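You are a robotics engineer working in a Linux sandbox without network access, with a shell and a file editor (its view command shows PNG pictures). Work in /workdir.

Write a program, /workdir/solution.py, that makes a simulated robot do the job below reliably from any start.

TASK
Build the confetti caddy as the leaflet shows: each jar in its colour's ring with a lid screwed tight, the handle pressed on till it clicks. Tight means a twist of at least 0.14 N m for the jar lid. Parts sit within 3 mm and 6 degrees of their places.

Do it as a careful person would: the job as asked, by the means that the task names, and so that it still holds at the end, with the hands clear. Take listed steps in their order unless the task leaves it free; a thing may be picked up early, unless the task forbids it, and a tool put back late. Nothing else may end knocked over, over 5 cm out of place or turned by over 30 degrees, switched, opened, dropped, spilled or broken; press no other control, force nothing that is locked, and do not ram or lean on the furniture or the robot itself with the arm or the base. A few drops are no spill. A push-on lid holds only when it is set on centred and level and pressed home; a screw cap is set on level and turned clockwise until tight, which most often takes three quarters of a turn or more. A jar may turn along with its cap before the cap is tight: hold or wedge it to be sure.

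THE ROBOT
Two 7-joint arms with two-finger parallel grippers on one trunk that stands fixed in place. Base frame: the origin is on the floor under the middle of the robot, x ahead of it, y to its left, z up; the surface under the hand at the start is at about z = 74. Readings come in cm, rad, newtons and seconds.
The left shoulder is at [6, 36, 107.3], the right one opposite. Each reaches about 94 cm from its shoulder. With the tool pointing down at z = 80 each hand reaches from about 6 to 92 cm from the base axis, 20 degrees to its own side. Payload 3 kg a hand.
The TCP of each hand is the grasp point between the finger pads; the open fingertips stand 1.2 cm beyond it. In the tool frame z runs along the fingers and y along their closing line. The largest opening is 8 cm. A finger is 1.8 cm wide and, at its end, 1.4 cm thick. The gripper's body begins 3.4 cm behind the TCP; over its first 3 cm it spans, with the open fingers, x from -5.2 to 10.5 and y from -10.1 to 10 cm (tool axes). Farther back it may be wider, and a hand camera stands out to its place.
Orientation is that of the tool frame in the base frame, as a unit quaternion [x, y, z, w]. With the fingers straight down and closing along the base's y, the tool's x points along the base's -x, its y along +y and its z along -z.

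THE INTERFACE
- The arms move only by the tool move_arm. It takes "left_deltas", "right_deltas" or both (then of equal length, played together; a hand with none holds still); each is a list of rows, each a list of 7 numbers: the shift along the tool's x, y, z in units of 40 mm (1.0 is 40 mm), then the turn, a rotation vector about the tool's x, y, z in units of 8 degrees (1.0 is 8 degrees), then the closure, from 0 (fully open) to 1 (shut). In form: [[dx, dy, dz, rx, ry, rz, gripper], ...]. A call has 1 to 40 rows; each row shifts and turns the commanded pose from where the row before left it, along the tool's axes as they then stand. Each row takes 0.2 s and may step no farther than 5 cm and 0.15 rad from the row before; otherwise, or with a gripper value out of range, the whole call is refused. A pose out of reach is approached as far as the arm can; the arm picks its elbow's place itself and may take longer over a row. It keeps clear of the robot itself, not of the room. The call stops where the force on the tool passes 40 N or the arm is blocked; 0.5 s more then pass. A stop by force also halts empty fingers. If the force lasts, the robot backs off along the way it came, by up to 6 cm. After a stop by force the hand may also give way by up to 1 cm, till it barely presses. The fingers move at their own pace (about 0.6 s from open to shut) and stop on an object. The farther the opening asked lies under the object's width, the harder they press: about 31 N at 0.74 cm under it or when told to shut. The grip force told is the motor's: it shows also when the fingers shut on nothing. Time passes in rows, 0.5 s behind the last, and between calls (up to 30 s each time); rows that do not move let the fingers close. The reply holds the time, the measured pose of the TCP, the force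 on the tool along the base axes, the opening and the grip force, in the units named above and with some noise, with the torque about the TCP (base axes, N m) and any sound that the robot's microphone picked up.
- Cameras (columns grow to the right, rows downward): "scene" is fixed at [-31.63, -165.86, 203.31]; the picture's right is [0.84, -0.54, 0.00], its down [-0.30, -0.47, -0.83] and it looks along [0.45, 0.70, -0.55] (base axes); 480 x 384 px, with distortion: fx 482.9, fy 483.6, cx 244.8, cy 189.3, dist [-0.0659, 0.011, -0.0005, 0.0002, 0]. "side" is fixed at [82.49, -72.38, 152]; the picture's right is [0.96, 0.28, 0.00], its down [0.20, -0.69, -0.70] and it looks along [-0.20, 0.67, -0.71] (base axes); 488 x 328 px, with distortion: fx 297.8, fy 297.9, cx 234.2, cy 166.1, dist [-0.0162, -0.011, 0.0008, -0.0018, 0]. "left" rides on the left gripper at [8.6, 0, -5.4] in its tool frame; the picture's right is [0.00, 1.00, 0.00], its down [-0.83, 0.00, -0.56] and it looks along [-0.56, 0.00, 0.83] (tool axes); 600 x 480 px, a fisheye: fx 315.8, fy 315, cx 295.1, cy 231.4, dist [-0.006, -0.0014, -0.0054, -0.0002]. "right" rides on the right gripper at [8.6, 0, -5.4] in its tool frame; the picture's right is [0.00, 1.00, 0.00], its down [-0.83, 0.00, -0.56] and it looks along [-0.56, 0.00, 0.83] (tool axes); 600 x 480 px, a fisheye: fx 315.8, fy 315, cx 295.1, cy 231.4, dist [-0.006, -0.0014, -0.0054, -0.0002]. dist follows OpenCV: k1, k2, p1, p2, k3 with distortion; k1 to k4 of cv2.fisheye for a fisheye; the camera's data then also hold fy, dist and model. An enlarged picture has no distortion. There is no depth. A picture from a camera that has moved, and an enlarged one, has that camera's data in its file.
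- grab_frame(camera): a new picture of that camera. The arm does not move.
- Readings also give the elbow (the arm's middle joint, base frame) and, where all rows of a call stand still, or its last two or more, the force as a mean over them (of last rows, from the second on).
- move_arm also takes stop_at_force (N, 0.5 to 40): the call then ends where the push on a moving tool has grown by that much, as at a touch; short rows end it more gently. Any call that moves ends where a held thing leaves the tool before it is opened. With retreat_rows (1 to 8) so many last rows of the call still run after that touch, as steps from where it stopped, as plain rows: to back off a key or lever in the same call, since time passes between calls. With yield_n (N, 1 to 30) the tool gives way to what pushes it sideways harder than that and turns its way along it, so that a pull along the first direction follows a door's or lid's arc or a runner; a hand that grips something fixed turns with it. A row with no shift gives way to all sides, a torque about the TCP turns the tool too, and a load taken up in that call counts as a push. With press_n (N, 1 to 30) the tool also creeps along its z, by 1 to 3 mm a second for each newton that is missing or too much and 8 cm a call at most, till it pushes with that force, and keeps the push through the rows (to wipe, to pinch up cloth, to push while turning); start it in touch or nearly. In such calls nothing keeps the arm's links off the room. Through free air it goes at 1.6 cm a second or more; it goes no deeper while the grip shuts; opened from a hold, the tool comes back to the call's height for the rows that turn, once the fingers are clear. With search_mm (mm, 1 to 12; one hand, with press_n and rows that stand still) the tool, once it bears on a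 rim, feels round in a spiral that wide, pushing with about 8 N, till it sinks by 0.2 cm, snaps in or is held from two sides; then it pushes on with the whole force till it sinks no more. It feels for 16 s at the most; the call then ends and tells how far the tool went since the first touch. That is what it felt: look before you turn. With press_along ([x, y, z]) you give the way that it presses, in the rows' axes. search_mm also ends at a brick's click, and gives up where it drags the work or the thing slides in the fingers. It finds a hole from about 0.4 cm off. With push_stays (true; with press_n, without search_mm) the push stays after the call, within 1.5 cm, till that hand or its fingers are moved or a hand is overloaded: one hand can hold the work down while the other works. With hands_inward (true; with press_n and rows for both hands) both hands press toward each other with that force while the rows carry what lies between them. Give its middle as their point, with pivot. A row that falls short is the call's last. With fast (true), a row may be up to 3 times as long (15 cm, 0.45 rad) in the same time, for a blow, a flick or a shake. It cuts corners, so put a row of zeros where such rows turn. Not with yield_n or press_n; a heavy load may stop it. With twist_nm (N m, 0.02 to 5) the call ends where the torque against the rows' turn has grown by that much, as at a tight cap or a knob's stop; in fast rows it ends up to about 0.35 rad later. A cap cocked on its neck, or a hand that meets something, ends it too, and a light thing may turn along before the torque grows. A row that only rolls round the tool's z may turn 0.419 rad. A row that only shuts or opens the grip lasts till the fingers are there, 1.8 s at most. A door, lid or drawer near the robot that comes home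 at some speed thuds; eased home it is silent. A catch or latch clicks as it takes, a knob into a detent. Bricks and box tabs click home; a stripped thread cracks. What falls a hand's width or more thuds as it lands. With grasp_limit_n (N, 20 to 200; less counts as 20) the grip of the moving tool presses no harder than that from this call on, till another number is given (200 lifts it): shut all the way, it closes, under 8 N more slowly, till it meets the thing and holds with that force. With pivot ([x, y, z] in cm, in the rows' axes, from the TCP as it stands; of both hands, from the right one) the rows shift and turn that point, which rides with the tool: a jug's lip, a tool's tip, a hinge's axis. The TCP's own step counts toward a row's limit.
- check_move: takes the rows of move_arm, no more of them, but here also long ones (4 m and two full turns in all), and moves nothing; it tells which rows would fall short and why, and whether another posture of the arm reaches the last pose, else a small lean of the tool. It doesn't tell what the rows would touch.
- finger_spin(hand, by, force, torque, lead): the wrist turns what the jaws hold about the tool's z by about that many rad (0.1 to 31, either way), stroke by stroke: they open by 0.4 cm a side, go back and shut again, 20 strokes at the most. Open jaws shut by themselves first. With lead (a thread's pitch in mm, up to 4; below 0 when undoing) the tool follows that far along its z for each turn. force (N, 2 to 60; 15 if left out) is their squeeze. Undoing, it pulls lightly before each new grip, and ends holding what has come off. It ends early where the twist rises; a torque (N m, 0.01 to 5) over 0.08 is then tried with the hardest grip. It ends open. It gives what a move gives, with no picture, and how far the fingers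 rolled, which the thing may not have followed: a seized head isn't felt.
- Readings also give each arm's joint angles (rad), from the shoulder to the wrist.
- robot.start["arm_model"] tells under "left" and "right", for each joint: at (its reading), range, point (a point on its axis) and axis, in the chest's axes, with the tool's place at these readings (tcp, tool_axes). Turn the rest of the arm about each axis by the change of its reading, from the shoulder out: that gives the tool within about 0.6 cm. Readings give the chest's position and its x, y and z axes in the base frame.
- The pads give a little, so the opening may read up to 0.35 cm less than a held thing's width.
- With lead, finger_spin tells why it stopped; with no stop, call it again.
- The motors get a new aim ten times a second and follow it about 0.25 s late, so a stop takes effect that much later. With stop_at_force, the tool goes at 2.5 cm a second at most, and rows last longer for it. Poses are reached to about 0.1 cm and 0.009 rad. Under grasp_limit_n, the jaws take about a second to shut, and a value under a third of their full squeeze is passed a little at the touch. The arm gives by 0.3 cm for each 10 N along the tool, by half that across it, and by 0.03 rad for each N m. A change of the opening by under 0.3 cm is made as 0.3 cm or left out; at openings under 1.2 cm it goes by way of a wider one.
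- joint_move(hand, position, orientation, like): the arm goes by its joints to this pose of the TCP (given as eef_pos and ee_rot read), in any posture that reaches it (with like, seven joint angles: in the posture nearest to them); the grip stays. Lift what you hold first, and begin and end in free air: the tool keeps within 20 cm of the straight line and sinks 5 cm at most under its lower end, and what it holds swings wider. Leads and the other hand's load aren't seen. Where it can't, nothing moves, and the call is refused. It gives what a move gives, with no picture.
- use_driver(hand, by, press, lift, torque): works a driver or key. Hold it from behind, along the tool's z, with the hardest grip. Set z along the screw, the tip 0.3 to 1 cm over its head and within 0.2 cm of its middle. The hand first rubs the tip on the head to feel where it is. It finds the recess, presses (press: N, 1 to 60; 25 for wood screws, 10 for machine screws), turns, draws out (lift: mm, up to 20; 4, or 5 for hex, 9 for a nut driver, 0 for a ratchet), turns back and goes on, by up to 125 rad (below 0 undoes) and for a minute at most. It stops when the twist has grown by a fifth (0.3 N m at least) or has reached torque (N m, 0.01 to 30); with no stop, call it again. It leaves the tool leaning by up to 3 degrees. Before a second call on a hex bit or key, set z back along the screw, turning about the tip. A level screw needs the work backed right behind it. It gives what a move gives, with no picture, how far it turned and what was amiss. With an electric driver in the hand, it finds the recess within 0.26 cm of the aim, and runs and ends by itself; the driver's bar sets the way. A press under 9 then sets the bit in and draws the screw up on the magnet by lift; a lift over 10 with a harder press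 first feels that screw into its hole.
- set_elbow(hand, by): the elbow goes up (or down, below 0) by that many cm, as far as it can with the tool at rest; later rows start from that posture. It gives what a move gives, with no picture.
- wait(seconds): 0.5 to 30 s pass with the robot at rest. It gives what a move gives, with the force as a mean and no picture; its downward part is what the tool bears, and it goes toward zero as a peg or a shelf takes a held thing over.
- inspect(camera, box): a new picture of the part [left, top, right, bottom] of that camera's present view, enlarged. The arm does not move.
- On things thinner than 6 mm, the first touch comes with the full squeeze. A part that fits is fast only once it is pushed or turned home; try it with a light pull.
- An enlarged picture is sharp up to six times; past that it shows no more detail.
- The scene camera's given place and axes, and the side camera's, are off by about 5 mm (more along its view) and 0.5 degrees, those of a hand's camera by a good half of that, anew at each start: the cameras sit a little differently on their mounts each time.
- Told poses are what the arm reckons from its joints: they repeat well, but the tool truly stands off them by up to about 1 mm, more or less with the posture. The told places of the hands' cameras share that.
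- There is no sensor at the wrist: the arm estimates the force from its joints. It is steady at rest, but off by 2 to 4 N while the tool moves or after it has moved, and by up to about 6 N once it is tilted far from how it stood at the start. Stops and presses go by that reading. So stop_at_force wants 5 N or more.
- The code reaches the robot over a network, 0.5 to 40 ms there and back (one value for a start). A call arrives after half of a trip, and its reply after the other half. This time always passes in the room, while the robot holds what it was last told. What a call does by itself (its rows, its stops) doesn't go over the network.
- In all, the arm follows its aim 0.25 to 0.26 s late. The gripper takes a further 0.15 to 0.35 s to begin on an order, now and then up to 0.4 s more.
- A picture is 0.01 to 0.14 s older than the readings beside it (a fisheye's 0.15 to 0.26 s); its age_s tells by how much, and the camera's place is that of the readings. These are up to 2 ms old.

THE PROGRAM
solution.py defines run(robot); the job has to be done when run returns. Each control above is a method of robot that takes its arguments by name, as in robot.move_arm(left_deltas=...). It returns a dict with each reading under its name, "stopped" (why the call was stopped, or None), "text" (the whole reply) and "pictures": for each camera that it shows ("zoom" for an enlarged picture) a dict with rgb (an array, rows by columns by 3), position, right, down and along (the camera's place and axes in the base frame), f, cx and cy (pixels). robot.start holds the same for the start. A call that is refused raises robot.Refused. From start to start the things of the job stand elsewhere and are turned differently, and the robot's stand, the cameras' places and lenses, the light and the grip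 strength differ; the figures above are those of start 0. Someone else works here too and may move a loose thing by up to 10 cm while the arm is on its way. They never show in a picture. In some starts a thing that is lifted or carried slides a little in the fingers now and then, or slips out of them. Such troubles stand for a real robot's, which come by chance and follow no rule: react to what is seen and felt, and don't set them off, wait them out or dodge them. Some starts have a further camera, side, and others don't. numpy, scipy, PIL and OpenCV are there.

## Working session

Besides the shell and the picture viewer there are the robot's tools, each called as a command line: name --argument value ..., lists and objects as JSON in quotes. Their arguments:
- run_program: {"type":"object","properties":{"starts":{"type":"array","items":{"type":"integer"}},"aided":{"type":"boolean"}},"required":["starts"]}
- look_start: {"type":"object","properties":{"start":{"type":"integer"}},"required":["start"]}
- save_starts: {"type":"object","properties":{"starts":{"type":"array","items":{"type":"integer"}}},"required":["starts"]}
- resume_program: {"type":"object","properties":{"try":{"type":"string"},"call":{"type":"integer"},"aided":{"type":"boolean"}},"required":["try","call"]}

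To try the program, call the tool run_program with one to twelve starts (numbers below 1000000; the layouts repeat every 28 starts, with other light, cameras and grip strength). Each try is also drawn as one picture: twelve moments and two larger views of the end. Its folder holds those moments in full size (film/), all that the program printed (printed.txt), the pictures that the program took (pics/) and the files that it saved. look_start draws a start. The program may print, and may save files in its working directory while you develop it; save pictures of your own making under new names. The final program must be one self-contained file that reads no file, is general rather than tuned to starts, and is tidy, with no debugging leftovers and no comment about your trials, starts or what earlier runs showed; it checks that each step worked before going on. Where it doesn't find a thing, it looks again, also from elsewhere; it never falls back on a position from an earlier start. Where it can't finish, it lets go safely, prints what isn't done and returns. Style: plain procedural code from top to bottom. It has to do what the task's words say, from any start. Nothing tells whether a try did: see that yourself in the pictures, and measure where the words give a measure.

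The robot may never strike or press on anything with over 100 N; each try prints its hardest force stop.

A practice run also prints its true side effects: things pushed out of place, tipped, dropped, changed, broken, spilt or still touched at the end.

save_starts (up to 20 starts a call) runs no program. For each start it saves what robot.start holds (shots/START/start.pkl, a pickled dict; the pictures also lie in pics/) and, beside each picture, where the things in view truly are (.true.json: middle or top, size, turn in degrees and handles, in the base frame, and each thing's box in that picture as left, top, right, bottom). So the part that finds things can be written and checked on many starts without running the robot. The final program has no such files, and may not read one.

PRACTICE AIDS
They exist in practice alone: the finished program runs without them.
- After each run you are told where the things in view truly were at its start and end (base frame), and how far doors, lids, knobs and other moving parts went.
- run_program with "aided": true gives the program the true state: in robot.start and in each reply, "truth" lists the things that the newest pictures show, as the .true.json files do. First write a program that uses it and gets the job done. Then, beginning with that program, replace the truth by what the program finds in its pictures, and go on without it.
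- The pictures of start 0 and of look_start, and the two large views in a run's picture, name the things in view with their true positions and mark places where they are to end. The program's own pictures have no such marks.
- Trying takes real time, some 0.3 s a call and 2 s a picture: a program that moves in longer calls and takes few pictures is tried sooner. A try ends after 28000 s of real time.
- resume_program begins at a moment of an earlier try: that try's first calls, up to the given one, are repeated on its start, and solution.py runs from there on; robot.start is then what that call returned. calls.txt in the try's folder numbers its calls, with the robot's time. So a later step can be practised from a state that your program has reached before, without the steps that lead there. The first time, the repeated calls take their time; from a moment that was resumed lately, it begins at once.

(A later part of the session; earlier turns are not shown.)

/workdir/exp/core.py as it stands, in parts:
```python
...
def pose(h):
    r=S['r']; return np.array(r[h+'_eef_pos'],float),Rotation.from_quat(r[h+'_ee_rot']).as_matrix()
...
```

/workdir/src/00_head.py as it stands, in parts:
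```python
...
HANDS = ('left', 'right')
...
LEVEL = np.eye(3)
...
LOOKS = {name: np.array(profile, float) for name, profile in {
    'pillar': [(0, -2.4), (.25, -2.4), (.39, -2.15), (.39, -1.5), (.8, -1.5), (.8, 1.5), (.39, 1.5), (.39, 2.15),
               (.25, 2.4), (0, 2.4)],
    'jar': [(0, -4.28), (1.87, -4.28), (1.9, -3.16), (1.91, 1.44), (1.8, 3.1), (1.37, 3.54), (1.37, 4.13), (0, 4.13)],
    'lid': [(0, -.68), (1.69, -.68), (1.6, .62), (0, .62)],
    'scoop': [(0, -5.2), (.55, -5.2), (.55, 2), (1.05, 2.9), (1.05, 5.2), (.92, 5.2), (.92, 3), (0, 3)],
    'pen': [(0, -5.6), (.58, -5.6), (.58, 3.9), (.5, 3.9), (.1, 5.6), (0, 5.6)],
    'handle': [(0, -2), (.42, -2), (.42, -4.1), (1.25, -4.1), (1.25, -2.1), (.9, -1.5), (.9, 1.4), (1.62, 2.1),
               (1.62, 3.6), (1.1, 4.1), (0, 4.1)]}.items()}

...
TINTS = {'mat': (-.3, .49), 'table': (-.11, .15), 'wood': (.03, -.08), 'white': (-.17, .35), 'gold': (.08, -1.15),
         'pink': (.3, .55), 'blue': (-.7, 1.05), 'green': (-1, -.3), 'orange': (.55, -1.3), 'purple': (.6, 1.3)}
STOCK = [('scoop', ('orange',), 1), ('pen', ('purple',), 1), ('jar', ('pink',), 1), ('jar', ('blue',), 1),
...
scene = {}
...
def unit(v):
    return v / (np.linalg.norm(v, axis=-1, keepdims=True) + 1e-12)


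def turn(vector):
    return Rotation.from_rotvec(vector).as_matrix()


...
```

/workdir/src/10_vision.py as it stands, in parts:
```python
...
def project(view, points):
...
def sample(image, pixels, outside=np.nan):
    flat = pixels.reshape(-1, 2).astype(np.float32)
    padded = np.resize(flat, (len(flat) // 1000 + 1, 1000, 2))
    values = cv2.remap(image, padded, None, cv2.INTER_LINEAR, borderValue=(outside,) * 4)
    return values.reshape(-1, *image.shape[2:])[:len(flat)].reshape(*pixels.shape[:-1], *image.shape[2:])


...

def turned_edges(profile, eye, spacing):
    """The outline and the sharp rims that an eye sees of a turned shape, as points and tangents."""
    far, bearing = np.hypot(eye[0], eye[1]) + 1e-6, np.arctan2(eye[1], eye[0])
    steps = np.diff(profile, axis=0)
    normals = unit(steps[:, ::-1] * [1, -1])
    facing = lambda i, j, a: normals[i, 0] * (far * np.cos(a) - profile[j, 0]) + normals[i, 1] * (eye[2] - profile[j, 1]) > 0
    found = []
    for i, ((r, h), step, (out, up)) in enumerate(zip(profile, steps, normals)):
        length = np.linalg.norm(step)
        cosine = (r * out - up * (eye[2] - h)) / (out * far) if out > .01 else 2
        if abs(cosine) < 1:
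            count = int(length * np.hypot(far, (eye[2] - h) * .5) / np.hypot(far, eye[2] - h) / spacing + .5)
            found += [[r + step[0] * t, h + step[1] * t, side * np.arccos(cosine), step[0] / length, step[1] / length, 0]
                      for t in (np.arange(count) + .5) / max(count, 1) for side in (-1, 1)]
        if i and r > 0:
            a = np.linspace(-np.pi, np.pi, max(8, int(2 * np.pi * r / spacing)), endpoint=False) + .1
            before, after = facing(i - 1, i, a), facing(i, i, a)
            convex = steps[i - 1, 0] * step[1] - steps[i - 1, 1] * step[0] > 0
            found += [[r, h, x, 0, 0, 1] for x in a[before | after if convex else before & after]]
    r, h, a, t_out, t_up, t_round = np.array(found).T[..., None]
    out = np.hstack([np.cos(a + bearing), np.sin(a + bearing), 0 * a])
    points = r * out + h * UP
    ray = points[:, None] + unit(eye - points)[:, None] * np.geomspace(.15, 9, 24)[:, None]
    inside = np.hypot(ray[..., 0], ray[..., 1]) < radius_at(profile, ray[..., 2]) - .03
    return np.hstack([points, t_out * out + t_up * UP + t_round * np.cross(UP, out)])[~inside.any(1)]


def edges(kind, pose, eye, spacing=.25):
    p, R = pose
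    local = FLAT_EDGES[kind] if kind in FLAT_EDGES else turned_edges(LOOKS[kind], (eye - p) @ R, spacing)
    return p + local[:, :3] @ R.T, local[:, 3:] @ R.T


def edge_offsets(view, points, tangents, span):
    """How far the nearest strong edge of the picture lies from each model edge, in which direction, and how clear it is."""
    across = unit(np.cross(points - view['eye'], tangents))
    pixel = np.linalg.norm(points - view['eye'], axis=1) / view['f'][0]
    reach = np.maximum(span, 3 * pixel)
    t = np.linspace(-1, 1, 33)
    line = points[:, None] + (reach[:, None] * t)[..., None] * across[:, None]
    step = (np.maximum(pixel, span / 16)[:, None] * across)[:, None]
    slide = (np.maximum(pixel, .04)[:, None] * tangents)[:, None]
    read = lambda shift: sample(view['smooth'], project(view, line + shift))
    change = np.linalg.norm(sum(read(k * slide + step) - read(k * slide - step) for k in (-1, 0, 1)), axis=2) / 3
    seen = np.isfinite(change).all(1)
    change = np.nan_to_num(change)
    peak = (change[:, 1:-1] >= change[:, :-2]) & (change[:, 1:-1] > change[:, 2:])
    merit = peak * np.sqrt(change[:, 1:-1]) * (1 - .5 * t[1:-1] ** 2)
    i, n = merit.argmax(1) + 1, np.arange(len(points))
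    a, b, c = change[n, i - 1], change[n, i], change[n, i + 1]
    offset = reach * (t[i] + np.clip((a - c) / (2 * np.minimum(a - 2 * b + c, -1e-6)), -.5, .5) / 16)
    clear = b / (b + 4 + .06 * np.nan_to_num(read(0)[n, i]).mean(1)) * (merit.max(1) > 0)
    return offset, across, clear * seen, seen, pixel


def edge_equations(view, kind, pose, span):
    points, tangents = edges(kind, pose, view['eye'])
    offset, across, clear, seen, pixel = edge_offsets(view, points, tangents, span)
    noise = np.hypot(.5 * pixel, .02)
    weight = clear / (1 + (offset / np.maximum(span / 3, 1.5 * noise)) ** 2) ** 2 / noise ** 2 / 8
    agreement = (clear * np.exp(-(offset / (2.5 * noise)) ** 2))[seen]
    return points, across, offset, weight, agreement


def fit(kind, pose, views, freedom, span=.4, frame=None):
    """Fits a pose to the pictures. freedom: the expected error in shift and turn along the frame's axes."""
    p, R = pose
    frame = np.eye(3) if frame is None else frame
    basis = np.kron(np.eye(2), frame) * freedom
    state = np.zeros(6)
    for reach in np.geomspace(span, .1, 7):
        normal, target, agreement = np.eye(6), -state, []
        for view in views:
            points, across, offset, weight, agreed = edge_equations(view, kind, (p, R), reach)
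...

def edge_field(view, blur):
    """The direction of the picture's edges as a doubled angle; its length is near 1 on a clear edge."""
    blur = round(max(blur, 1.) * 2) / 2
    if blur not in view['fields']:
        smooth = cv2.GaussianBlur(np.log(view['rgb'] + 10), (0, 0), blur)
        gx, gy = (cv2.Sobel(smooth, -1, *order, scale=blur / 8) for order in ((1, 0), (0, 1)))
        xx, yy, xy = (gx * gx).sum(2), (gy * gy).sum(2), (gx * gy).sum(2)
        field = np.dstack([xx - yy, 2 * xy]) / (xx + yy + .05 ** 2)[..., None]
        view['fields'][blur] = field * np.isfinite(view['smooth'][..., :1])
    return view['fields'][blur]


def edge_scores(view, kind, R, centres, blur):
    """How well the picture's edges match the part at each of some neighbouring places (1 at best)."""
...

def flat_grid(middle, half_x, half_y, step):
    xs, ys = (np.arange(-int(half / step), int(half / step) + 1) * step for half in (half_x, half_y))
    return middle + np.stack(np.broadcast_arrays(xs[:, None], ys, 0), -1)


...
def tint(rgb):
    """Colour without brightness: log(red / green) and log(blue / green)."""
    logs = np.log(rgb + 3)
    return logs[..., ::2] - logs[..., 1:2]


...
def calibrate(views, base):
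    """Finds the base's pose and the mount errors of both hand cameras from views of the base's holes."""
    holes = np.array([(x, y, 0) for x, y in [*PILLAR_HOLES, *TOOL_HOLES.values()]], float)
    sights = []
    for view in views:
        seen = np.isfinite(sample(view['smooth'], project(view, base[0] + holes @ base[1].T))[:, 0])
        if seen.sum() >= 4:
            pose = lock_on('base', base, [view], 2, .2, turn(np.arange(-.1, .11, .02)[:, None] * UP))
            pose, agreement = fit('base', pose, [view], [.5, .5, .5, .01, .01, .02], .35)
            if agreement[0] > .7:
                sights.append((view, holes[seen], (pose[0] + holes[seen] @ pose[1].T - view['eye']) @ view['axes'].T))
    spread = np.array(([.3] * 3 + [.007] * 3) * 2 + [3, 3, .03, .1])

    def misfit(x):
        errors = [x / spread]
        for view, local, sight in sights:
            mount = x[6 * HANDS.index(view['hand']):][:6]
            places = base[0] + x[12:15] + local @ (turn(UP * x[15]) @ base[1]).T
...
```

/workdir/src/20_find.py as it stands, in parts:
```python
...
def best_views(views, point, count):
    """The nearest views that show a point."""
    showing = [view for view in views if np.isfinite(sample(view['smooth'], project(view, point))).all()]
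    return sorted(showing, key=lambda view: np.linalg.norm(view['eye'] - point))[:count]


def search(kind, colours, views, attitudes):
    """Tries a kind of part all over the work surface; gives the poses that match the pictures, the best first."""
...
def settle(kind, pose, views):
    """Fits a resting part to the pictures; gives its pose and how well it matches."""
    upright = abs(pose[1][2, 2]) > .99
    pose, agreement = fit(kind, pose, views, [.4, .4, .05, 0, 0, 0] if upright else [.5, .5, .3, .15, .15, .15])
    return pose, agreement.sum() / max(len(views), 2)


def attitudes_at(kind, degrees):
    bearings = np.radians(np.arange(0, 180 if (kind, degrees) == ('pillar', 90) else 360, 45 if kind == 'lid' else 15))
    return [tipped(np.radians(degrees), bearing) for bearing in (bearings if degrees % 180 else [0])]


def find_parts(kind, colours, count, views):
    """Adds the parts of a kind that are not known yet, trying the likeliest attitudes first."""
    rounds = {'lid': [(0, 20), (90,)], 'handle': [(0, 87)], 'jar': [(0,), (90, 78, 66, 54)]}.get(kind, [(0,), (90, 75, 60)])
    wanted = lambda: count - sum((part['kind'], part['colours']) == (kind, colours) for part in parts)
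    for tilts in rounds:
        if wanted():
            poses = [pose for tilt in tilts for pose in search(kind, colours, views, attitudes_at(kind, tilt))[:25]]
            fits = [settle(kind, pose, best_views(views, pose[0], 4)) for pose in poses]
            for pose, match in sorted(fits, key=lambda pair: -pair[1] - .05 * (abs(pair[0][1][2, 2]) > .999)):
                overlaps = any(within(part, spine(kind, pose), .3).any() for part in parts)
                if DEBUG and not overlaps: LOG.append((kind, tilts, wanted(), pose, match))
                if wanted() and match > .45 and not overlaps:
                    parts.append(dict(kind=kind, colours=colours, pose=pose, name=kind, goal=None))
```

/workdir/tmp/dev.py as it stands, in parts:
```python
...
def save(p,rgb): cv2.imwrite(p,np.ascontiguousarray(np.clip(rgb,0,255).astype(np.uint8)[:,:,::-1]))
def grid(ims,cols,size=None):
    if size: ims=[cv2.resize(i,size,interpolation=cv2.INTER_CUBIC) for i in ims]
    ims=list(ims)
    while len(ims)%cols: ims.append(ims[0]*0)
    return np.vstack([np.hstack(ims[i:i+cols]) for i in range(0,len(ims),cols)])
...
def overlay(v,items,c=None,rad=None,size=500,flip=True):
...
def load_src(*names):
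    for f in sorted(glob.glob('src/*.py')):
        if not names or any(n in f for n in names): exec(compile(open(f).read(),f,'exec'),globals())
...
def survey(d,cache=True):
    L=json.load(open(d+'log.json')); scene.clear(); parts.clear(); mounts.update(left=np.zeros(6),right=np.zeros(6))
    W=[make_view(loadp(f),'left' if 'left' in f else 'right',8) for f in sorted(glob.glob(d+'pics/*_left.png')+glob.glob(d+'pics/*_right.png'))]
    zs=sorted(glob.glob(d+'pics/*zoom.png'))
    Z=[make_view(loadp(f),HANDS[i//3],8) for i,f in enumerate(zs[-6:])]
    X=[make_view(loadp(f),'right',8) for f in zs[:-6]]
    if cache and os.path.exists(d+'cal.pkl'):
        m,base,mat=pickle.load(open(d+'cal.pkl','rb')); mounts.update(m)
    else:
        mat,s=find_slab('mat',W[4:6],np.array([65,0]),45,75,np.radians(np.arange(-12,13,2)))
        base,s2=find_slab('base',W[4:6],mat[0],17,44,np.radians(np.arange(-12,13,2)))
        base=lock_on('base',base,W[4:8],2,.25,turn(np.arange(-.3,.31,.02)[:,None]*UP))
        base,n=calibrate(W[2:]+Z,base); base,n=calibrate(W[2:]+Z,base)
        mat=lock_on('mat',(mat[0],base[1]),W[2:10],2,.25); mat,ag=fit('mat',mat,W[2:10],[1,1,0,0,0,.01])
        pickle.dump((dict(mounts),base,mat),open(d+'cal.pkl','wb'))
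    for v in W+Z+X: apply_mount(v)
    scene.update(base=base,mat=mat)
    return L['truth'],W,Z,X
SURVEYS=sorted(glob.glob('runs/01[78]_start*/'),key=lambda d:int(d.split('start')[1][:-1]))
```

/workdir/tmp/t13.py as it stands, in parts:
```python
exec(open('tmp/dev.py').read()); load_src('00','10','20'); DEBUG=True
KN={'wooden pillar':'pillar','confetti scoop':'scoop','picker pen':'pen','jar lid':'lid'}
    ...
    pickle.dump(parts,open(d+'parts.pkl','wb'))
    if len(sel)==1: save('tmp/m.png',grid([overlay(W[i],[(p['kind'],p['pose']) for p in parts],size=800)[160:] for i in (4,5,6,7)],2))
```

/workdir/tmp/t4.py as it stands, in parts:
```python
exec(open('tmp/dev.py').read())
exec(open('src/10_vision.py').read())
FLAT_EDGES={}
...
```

```bash
cd /workdir && python - <<'EOF'
s=open('src/00_head.py').read()
s=s.replace("'blue': (-.7, 1.05), 'green': (-1, -.3)","'blue': (-.5, .9), 'green': (-.7, -.1)").replace("'pink': (.3, .55)","'pink': (.22, .52)")
open('src/00_head.py','w').write(s)
EOF
cat > tmp/t15.py <<'EOF'
exec(open('tmp/dev.py').read()); load_src('00','10','20'); DEBUG=False
ims=[]
for d in SURVEYS[:12]:
    T,W,Z,X=survey(d); base=scene['base']; V=W[2:10]
    get=lambda v,P: sample(v['smooth'],project(v,np.array(P,float)))
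    scene['wood']={h:np.nanmedian(np.vstack([tint(get(v,flat_grid(base[0],5,11,1).reshape(-1,3))) for v in W[2:] if v['hand']==h]),0) for h in HANDS}
    P=search('handle',('wood',),V,attitudes_at('handle',87))[:10]
    sc=lambda ps:np.mean([edge_scores(v,'handle',ps[1],ps[0][None],.1)[0] for v in best_views(V,ps[0],4)])
    F=[settle('handle',p,best_views(V,p[0],4)) for p in P]
    print(d[9:],[(round(sc(p),2),round(sc(f[0]),2),round(f[1],2)) for p,f in zip(P,F)][:4].__repr__().replace('np.float64',''))
    if F:
        f=max(F,key=lambda f:sc(f[0]))[0]; print('   ',f[0]-base[0],f[1][:,2]); ims.append(overlay(best_views(V,f[0],1)[0],[('handle',f)],f[0],6,400))
save('tmp/m.png',grid(ims,4))
EOF
python tmp/t15.py
```

```text
start0/ [(np.float32(0.29), np.float32(0.31), (0.39)), (np.float32(0.2), np.float32(0.2), (0.31)), (np.float32(0.2), np.float32(0.22), (0.34))]
    [-16.337  13.948  -0.465] [0.999 0.008 0.044]
start1/ [(np.float32(0.39), np.float32(0.41), (0.46)), (np.float32(0.24), np.float32(0.25), (0.34)), (np.float32(0.22), np.float32(0.25), (0.31)), (np.float32(0.14), np.float32(0.17), (0.27))]
    [-7.509 17.875 -0.465] [ 0.999 -0.011  0.044]
start2/ [(np.float32(0.26), np.float32(0.26), (0.38)), (np.float32(0.21), np.float32(0.26), (0.4)), (np.float32(0.21), np.float32(0.23), (0.34)), (np.float32(0.18), np.float32(0.19), (0.37))]
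    [ 5.691 30.165 -0.287] [-0.999  0.032  0.043]
start3/ [(np.float32(0.22), np.float32(0.2), (0.34)), (np.float32(0.24), np.float32(0.26), (0.31)), (np.float32(0.24), np.float32(0.23), (0.34)), (np.float32(0.2), np.float32(0.22), (0.35))]
    [ 5.52  30.44  -0.295] [-0.963 -0.265  0.057]
start4/ [(np.float32(0.26), np.float32(0.32), (0.35)), (np.float32(0.21), np.float32(0.23), (0.34)), (np.float32(0.17), np.float32(0.18), (0.28))]
    [-7.492 14.956 -0.522] [-0.688 -0.724  0.045]
start5/ [(np.float32(0.36), np.float32(0.37), (0.38)), (np.float32(0.23), np.float32(0.23), (0.32)), (np.float32(0.21), np.float32(0.21), (0.34)), (np.float32(0.23), np.float32(0.23), (0.35))]
    [-14.099   5.668  -0.299] [-0.257 -0.966  0.028]
start6/ [(np.float32(0.25), np.float32(0.27), (0.3)), (np.float32(0.23), np.float32(0.24), (0.37)), (np.float32(0.23), np.float32(0.24), (0.35)), (np.float32(0.19), np.float32(0.19), (0.31))]
    [ 5.621 30.406 -0.299] [-0.965 -0.255  0.06 ]
start7/ [(np.float32(0.24), np.float32(0.25), (0.34)), (np.float32(0.2), np.float32(0.18), (0.33)), (np.float32(0.2), np.float32(0.21), (0.33)), (np.float32(0.2), np.float32(0.21), (0.3))]
    [ 5.229 29.76  -0.365] [-0.999 -0.014  0.036]
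start8/ [(np.float32(0.23), np.float32(0.24), (0.33)), (np.float32(0.24), np.float32(0.27), (0.37)), (np.float32(0.22), np.float32(0.22), (0.33)), (np.float32(0.2), np.float32(0.22), (0.32))]
    [-15.91    8.723  -0.237] [ 0.483 -0.875  0.023]
start9/ [(np.float32(0.33), np.float32(0.34), (0.42)), (np.float32(0.27), np.float32(0.31), (0.33)), (np.float32(0.22), np.float32(0.25), (0.36)), (np.float32(0.17), np.float32(0.17), (0.29))]
    [-14.162   4.177  -0.241] [-0.263 -0.965 -0.007]
start10/ [(np.float32(0.27), np.float32(0.27), (0.38)), (np.float32(0.25), np.float32(0.25), (0.36)), (np.float32(0.22), np.float32(0.23), (0.33)), (np.float32(0.17), np.float32(0.17), (0.27))]
    [-16.917  10.663  -0.282] [0.968 0.247 0.047]
start11/ [(np.float32(0.23), np.float32(0.27), (0.31)), (np.float32(0.22), np.float32(0.23), (0.35)), (np.float32(0.24), np.float32(0.23), (0.33)), (np.float32(0.23), np.float32(0.23), (0.32))]
    [-12.418  14.162  -0.223] [-0.875  0.48   0.065]
```

View /workdir/tmp/m.png

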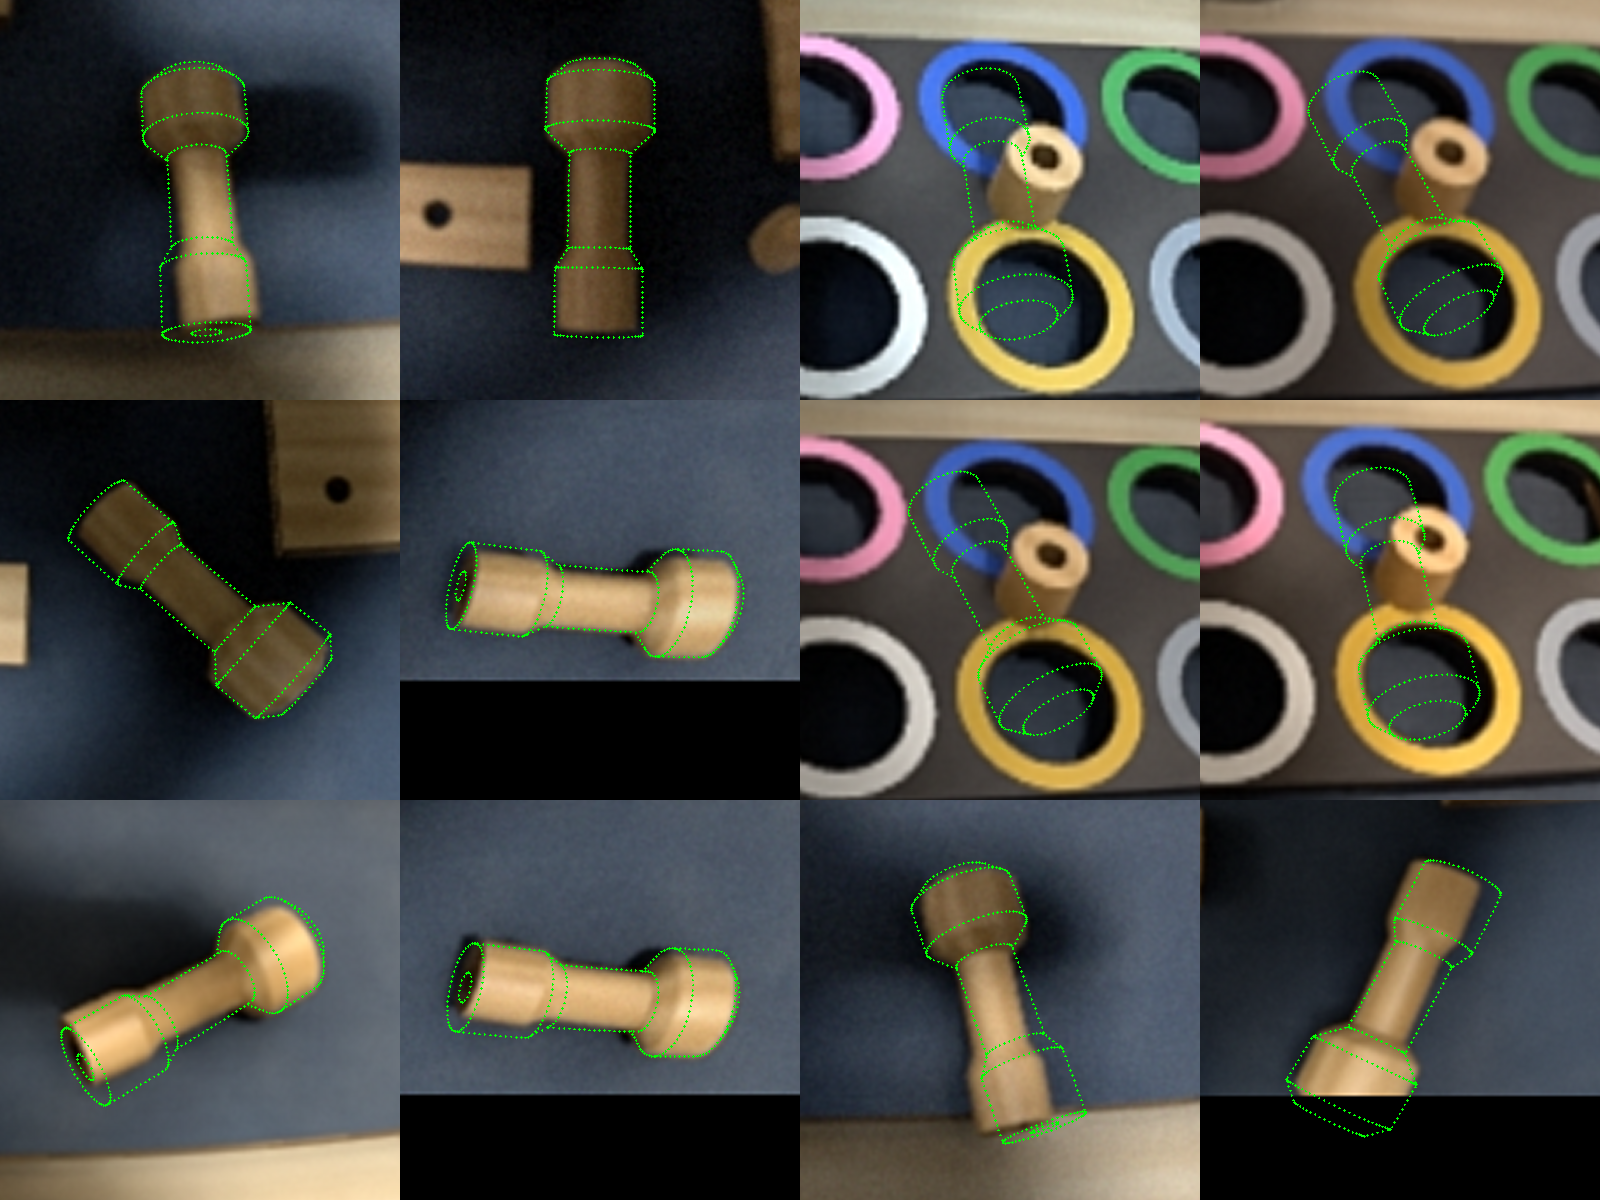

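```bash
cd /workdir && python - <<'EOF'
s=open('src/10_vision.py').read()
s=s.replace("def turned_edges(profile, eye, spacing):","def turned_edges(kind, eye, spacing):").replace("""    far, bearing = np.hypot(eye[0]""","""    profile = LOOKS[kind]
    far, bearing = np.hypot(eye[0]""").replace("turned_edges(LOOKS[kind], (eye","turned_edges(kind, (eye")
s=s.replace("""            found += [[r, h, x, 0, 0, 1] for x in a[before | after if convex else before & after]]""","""            crease = before & after & (kind == 'jar' or normals[i - 1] @ normals[i] < .3)
            found += [[r, h, x, 0, 0, 1] for x in a[crease | (convex & (before != after))]]""")
a=s.index("def edge_offsets"); b=s.index("def edge_field")
s=s[:a]+'''def edge_offsets(view, points, tangents, span):
    """How far the nearest strong edge of the picture lies from each model edge, in which direction, and its weight."""
    across = unit(np.cross(points - view['eye'], tangents))
    pixel = np.linalg.norm(points - view['eye'], axis=1) / view['f'][0]
    reach = np.maximum(span, 2.5 * pixel)
    t = np.linspace(-1, 1, 33)
    line = points[:, None] + (reach[:, None] * t)[..., None] * across[:, None]
    step = (np.maximum(pixel, span / 16)[:, None] * across)[:, None]
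    slide = (np.maximum(1.5 * pixel, .05)[:, None] * tangents)[:, None]
    read = lambda shift: sample(view['smooth'], project(view, line + shift))
    change = np.linalg.norm(sum(read(k * slide + step) - read(k * slide - step) for k in (-1, 0, 1)), axis=2) / 3
    change = np.where(np.isfinite(change).all(1, keepdims=True), change, 0)
    peak = (change[:, 1:-1] >= change[:, :-2]) & (change[:, 1:-1] > change[:, 2:])
    merit = peak * np.sqrt(change[:, 1:-1]) * (1 - .5 * t[1:-1] ** 2)
    i, n = merit.argmax(1) + 1, np.arange(len(points))
    a, b, c = change[n, i - 1], change[n, i], change[n, i + 1]
    offset = reach * (t[i] + np.clip((a - c) / (2 * np.minimum(a - 2 * b + c, -1e-6)), -.5, .5) / 16)
    faint = 4 + .12 * np.nan_to_num(read(0)[n, i]).mean(1)
    weight = (merit.max(1) > 0) * b ** 2 / (b ** 2 + faint ** 2) / (1 + (2 * offset / reach) ** 2) ** 2
    return offset, across, weight / (8 * np.hypot(.5 * pixel, .02) ** 2)


def fit(kind, pose, views, freedom, span=.4, frame=LEVEL):
    """Fits a pose to the pictures. freedom: the expected error in shift and turn along the frame's axes."""
    p, R = pose
    basis = np.kron(np.eye(2), frame) * freedom
    state = np.zeros(6)
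    for reach in [span, span, *np.geomspace(span, .1, 7)]:
        normal, target = np.eye(6), -state
        for view in views:
            points, tangents = edges(kind, (p, R), view['eye'])
            offset, across, weight = edge_offsets(view, points, tangents, reach)
            rows = np.hstack([across, np.cross(points - p, across)]) @ basis
            normal, target = normal + (rows.T * weight) @ rows, target + (rows.T * weight) @ offset
        state = state + np.linalg.solve(normal, target)
        change = basis @ state
        p, R = pose[0] + change[:3], turn(change[3:]) @ pose[1]
    return p, R


'''+s[b:]
s=s.replace('''def flat_grid(''','''def match(kind, pose, views):
    """How well the edges of a part at this pose show in the pictures: near 0 by chance, 1 at best."""
    total = seen = expected = 0
    for view in views:
        points, _ = edges(kind, pose, view['eye'])
        seen += np.isfinite(sample(view['smooth'], project(view, points))[:, 0]).mean()
        total += edge_scores(view, kind, pose[1], pose[0][None], .07)[0]
    return total / max(seen, .4 * min(len(views), 3), .4)


def flat_grid(''').replace("total = seen = expected = 0","total = seen = 0")
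s=s.replace("""            pose, agreement = fit('base', pose, [view], [.5, .5, .5, .01, .01, .02], .35)
            if agreement[0] > .7:""","""            pose = fit('base', pose, [view], [.5, .5, .5, .01, .01, .02], .35)
            if match('base', pose, [view]) > .6:""")
open('src/10_vision.py','w').write(s)
s=open('src/20_find.py').read()
s=s.replace("""    pose, agreement = fit(kind, pose, views, [.4, .4, .05, 0, 0, 0] if upright else [.5, .5, .3, .15, .15, .15])
    return pose, agreement.sum() / max(len(views), 2)""","""    pose = fit(kind, pose, views, [.4, .4, .05, 0, 0, 0] if upright else [.5, .5, .3, .15, .15, .15])
    return pose, match(kind, pose, views)""").replace("for pose, match in","for pose, quality in").replace("pose, match))","pose, quality))").replace("and match > .45","and quality > .3")
open('src/20_find.py','w').write(s)
s=open('tmp/dev.py').read().replace("mat,ag=fit(","mat=fit("); open('tmp/dev.py','w').write(s)
s=open('src/00_head.py').read()
a=s.index("    'handle': [(0, -2)"); b=s.index("}.items()}")
s=s[:a]+"""    'handle': [(0, -2), (.42, -2), (.42, -4), (1.18, -4), (1.18, -2.1), (.85, -1.5), (.85, 1.4), (1.58, 2.1),
               (1.58, 3.5), (1.1, 4), (0, 4)]"""+s[b:]
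open('src/00_head.py','w').write(s)
EOF
sed -i 's/sc=lambda ps:.*/sc=lambda ps:float(match("handle",ps,best_views(V,ps[0],4)))/' tmp/t15.py; sed -i 's/round(f\[1\],2)/0/' tmp/t15.py; python tmp/t15.py
```

```text
start0/ [(0.59, 0.67, 0), (0.51, 0.57, 0), (0.51, 0.57, 0), (0.42, 0.45, 0)]
    [-16.296  13.845  -0.464] [0.996 0.071 0.054]
start1/ [(0.77, 0.8, 0), (0.54, 0.56, 0), (0.44, 0.64, 0), (0.39, 0.48, 0)]
    [-7.431 17.912 -0.501] [ 0.998 -0.02   0.065]
start2/ [(0.52, 0.75, 0), (0.39, 0.47, 0), (0.37, 0.46, 0), (0.25, 0.35, 0)]
    [-9.621  8.877 -0.505] [0.486 0.871 0.069]
start3/ [(0.39, 0.38, 0), (0.33, 0.36, 0), (0.25, 0.36, 0), (0.28, 0.32, 0)]
    [-16.826  26.062  -0.5  ] [-0.907 -0.408  0.106]
start4/ [(0.72, 0.76, 0), (0.42, 0.48, 0), (0.37, 0.39, 0), (0.41, 0.49, 0)]
    [-7.473 14.93  -0.59 ] [-0.721 -0.69   0.061]
start5/ [(0.72, 0.75, 0), (0.41, 0.47, 0), (0.29, 0.36, 0), (0.35, 0.44, 0)]
    [-14.15    5.624  -0.557] [-0.269 -0.959  0.094]
start6/ [(0.32, 0.33, 0), (0.31, 0.37, 0), (0.3, 0.37, 0), (0.28, 0.37, 0)]
    [-22.223   5.29   -0.989] [ 0.989 -0.001  0.145]
start7/ [(0.59, 0.83, 0), (0.56, 0.83, 0), (0.51, 0.65, 0), (0.45, 0.48, 0)]
    [-15.373  26.117  -0.504] [-0.918  0.383  0.104]
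start8/ [(0.45, 0.55, 0), (0.46, 0.71, 0), (0.39, 0.38, 0), (0.27, 0.34, 0)]
    [-15.744   8.832  -0.504] [ 0.357 -0.93   0.088]
start9/ [(0.61, 0.73, 0), (0.55, 0.73, 0), (0.39, 0.59, 0), (0.37, 0.51, 0)]
    [-14.034   4.043  -0.446] [-0.32  -0.944  0.086]
start10/ [(0.52, 0.54, 0), (0.53, 0.58, 0), (0.51, 0.57, 0), (0.44, 0.46, 0)]
    [-16.885  10.76   -0.393] [0.974 0.209 0.092]
start11/ [(0.58, 0.83, 0), (0.54, 0.83, 0), (0.46, 0.47, 0), (0.48, 0.79, 0)]
    [-12.212  14.214  -0.51 ] [-0.908  0.409  0.093]
```

View /workdir/tmp/m.png

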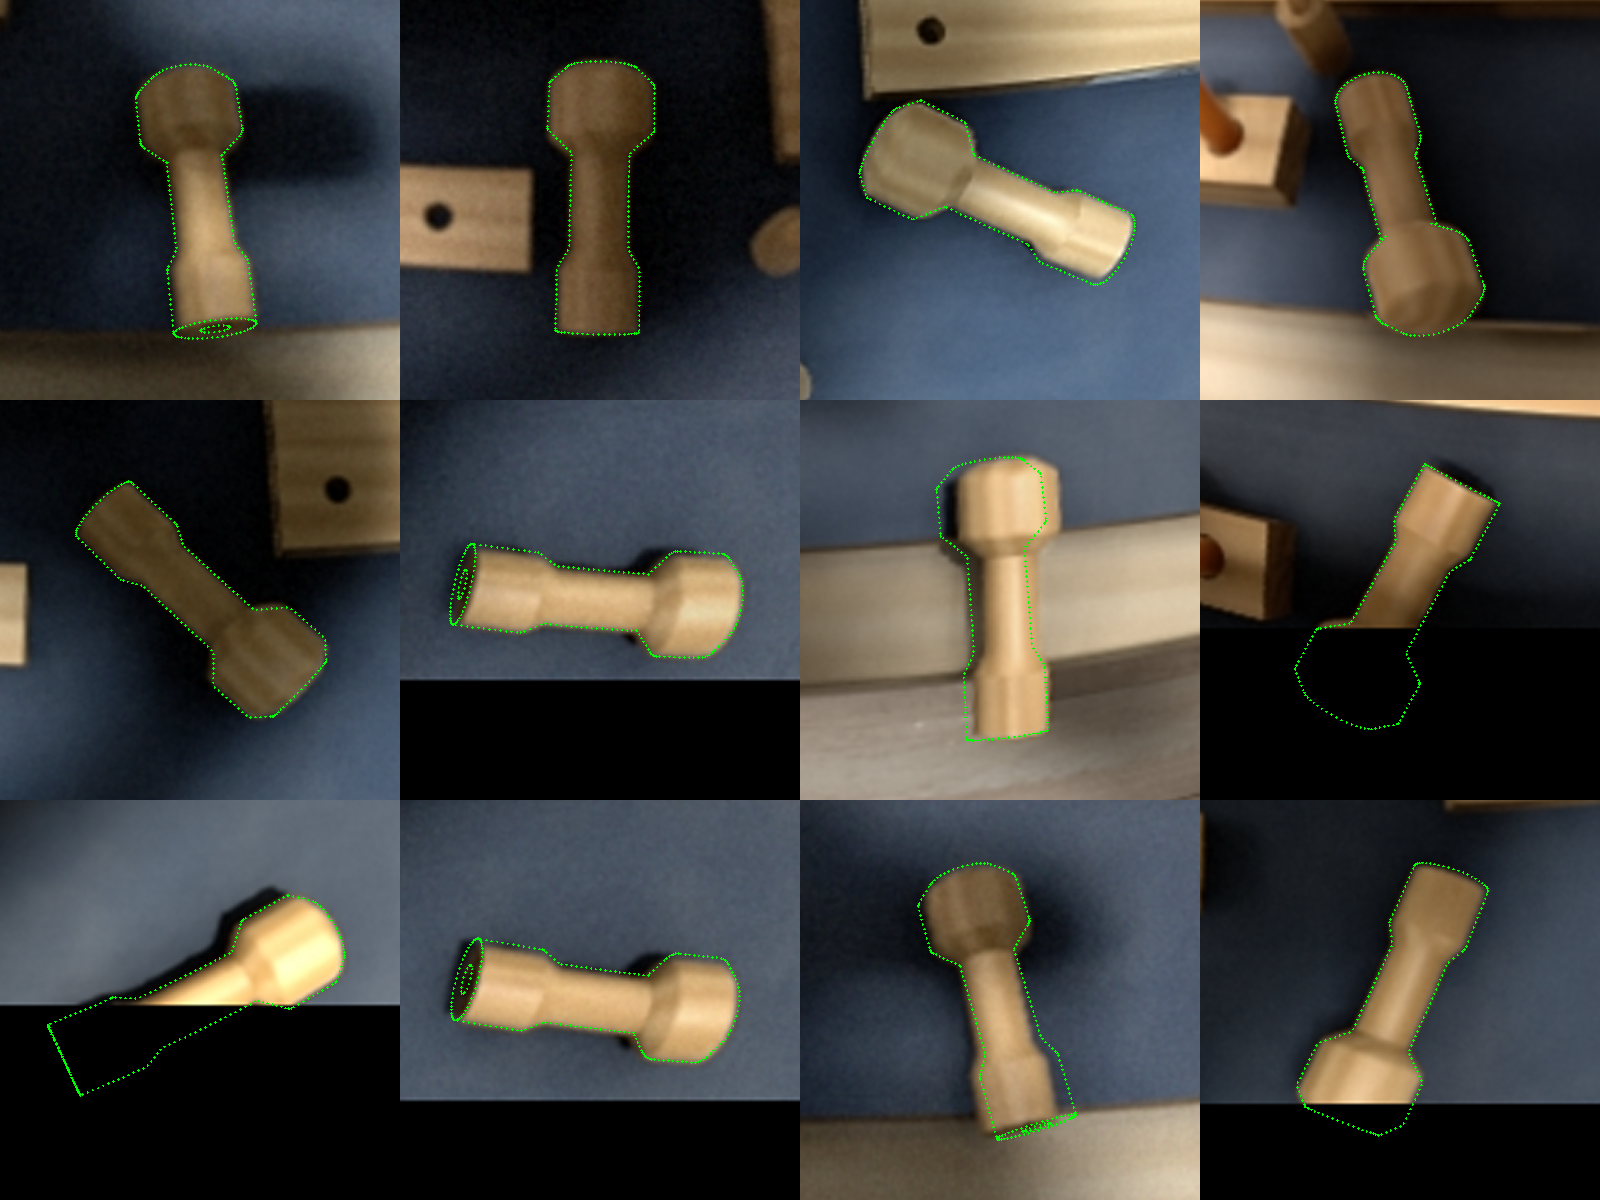

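```bash
cd /workdir && python - <<'EOF'
s=open('src/10_vision.py').read()
s=s.replace("""    change = np.linalg.norm(sum(read(k * slide + step) - read(k * slide - step) for k in (-1, 0, 1)), axis=2) / 3""","""    change = np.linalg.norm(sum(read(k * slide + step) - read(k * slide - step) for k in (-1, 0, 1)) @ SHADELESS, axis=2) / 3""")
s=s.replace("faint = 4 + .12 *","faint = 3 + .06 *")
s=s.replace("cv2.GaussianBlur(np.log(view['rgb'] + 10), (0, 0), blur)","cv2.GaussianBlur(np.log(view['rgb'] + 10) @ SHADELESS, (0, 0), blur)").replace("+ .05 ** 2)","+ .03 ** 2)")
open('src/10_vision.py','w').write(s)
s=open('src/00_head.py').read()
s=s.replace("\n# Tints","\n# Weakens changes of brightness against changes of colour, so that shadows count for less.\nSHADELESS = (np.eye(3) - .6 / 3).astype(np.float32)\n# Tints")
open('src/00_head.py','w').write(s)
EOF
(python tmp/t13.py 0 1 2 3 4 5 6 7 8 9 > tmp/a.txt 2>&1 &  python tmp/t13.py 10 11 12 13 20 22 24 25 26 27 > tmp/b.txt 2>&1; wait); cat tmp/a.txt tmp/b.txt | sed 's/0\././g; s/\/.00//g'
```

```text
start0/ sco .74 1 | pen .50 0 | pin .66 1 | blu .65 0 | gre .68 0 | gol .77 1 | whi .58 1 | lid .48/.42 10 | han .70/.34 6 | pil .58/.24 1 []
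start1/ sco .74 1 | pen .50 0 | pin .66 0 | blu .60/.22 6 | gre .68 1 | gol .76/.13 1 | whi .55 1 | lid .57/.30 6 | han .81/.31 7 | pil .52/.24 1 [('lid', [47.9, -36.7, 75.2], .55)]
start2/ sco .74 1 | pen .54 0 | pin .65 0 | blu .63 0 | gre .72 0 | gol .76 0 | whi .58 1 | lid .51/.31 6 | han .79/.37 6 | pil .58/.27 10 [('lid', [58.0, -38.3, 75.2], .52)]
start3/ sco .76 1 | pen .54 0 | pin .70 1 | blu .41/.19 2 | gre .68 0 | gol .66 0 | whi .61 1 | lid .78/.29 6 | han .79/.37 6 | pil .54/.26 1 []
start4/ sco!!0 9.00 1 | pen .53 0 | pin .67 0 | blu .54 0 | gre .61 0 | gol .64 1 | whi .51 1 | lid .77/.30 6 | han .81/.28 5 | pil .55/.25 1 [('scoop', [63.6, 27.5, 8.0], 99.0)]
start5/ sco .73 1 | pen .52 0 | pin .66 0 | blu .63 0 | gre .67 0 | gol .73 1 | whi .52 1 | lid .83/.28 6 | han .79/.31 6 | pil .58/.25 1 []
start6/ sco .74 1 | pen .53 0 | pin .69 0 | blu .59 0 | gre .67 0 | gol .66 0 | whi .49 1 | lid .57/.31 6 | han .55/.31 7 | pil .60/.30 1 [('jar', [79.7, -25.8, 79.2], .27), ('jar', [69.7, -17.2, 79.2], .26)]
start7/ sco .74 1 | pen .54 0 | pin .64 1 | blu .57 0 | gre .64 0 | gol .69 1 | whi .46/.21 1 | lid .71/.49 7 | han .85/.30 7 | pil .50/.25 1 []
start8/ sco .74 1 | pen .54 0 | pin .66 1 | blu .70 0 | gre .68 0 | gol .74 1 | whi .54 1 | lid .48/.30 5 | han .78/.35 6 | pil .60/.26 1 [('lid', [65.7, -36.6, 75.5], .46)]
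start9/ sco .71 1 | pen .50 0 | pin .72 0 | blu .75 0 | gre .69 0 | gol .71 1 | whi .54 1 | lid .58/.28 6 | han .79/.30 6 | pil .54/.21 1 [('lid', [53.0, -3.3, 75.2], .59)]
start10/ sco .74 1 | pen .52 0 | pin .69 0 | blu .52 5 | gre .60 0 | gol .76 0 | whi .52 1 | lid .58/.29 5 | han .65/.30 6 | pil .35/.25 1 [('lid', [38.2, -22.0, 75.3], .62)]
start11/ sco .75 1 | pen .49 0 | pin .64 1 | blu .62 0 | gre .64 0 | gol .77 0 | whi .59 1 | lid .32/.31 5 | han .87/.30 6 | pil .42/.28 12 [('jar', [41.8, -36.3, 78.4], .3), ('jar', [63.0, -46.4, 79.2], .32), ('lid', [48.6, -33.7, 75.5], .26), ('lid', [5.7, -41.2, 75.5], .28)]
start12/ sco .74 1 | pen .54 0 | pin .66 0 | blu .69 0 | gre .70 0 | gol .78 0 | whi .58 1 | lid .52/.31 6 | han .79/.31 6 | pil .47/.28 13 [('lid', [47.8, -36.7, 75.2], .6)]
start13/ sco .76 1 | pen .54 0 | pin .66 0 | blu .67 0 | gre .70 0 | gol .66 1 | whi .52 1 | lid .71/.29 5 | han .81/.37 7 | pil .56/.25 1 []
start20/ sco .74 1 | pen .52 0 | pin .62 0 | blu .67 0 | gre .63 0 | gol .68 1 | whi .59 1 | lid .49/.29 5 | han .83/.31 6 | pil .58/.27 1 []
start22/ sco .72 1 | pen .54 0 | pin .66 0 | blu .61 0 | gre .66 0 | gol .73 0 | whi .52 1 | lid .57/.31 6 | han .41/.29 7 | pil!!3 .59/.26 15 [('pillar', [41.4, 42.2, 74.8], 16.96)]
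start24/ sco .74 1 | pen .50 0 | pin .64 0 | blu .57 6 | gre .68 0 | gol .74 1 | whi .43 1 | lid .74/.30 6 | han .79/.37 7 | pil .52/.25 14 [('pillar', [51.1, 33.2, 75.6], .35)]
start25/ sco .75 1 | pen .53 0 | pin .66 0 | blu .66 0 | gre .67 1 | gol .79 0 | whi .46 1 | lid .61/.29 6 | han .82/.31 6 | pil .58/.26 14 [('lid', [42.8, -4.4, 75.2], .59)]
start26/ sco .74 1 | pen .56 0 | pin .62 0 | blu .67 0 | gre .68 0 | gol .76 0 | whi .49 1 | lid .73/.28 6 | han .78/.31 7 | pil .64/.29 14 []
start27/ sco .72 1 | pen .55 0 | pin .60 0 | blu!!0 9.00 1 | gre .69 0 | gol .74 0 | whi .64 1 | lid .65/.30 5 | han .62/.32 6 | pil .30/.27 11 [('pillar', [6.8, 34.5, 75.6], .25), ('pillar', [52.8, 16.3, 76.4], 19.76), ('jar', [52.0, -29.4, 78.4], 13.57)]
```

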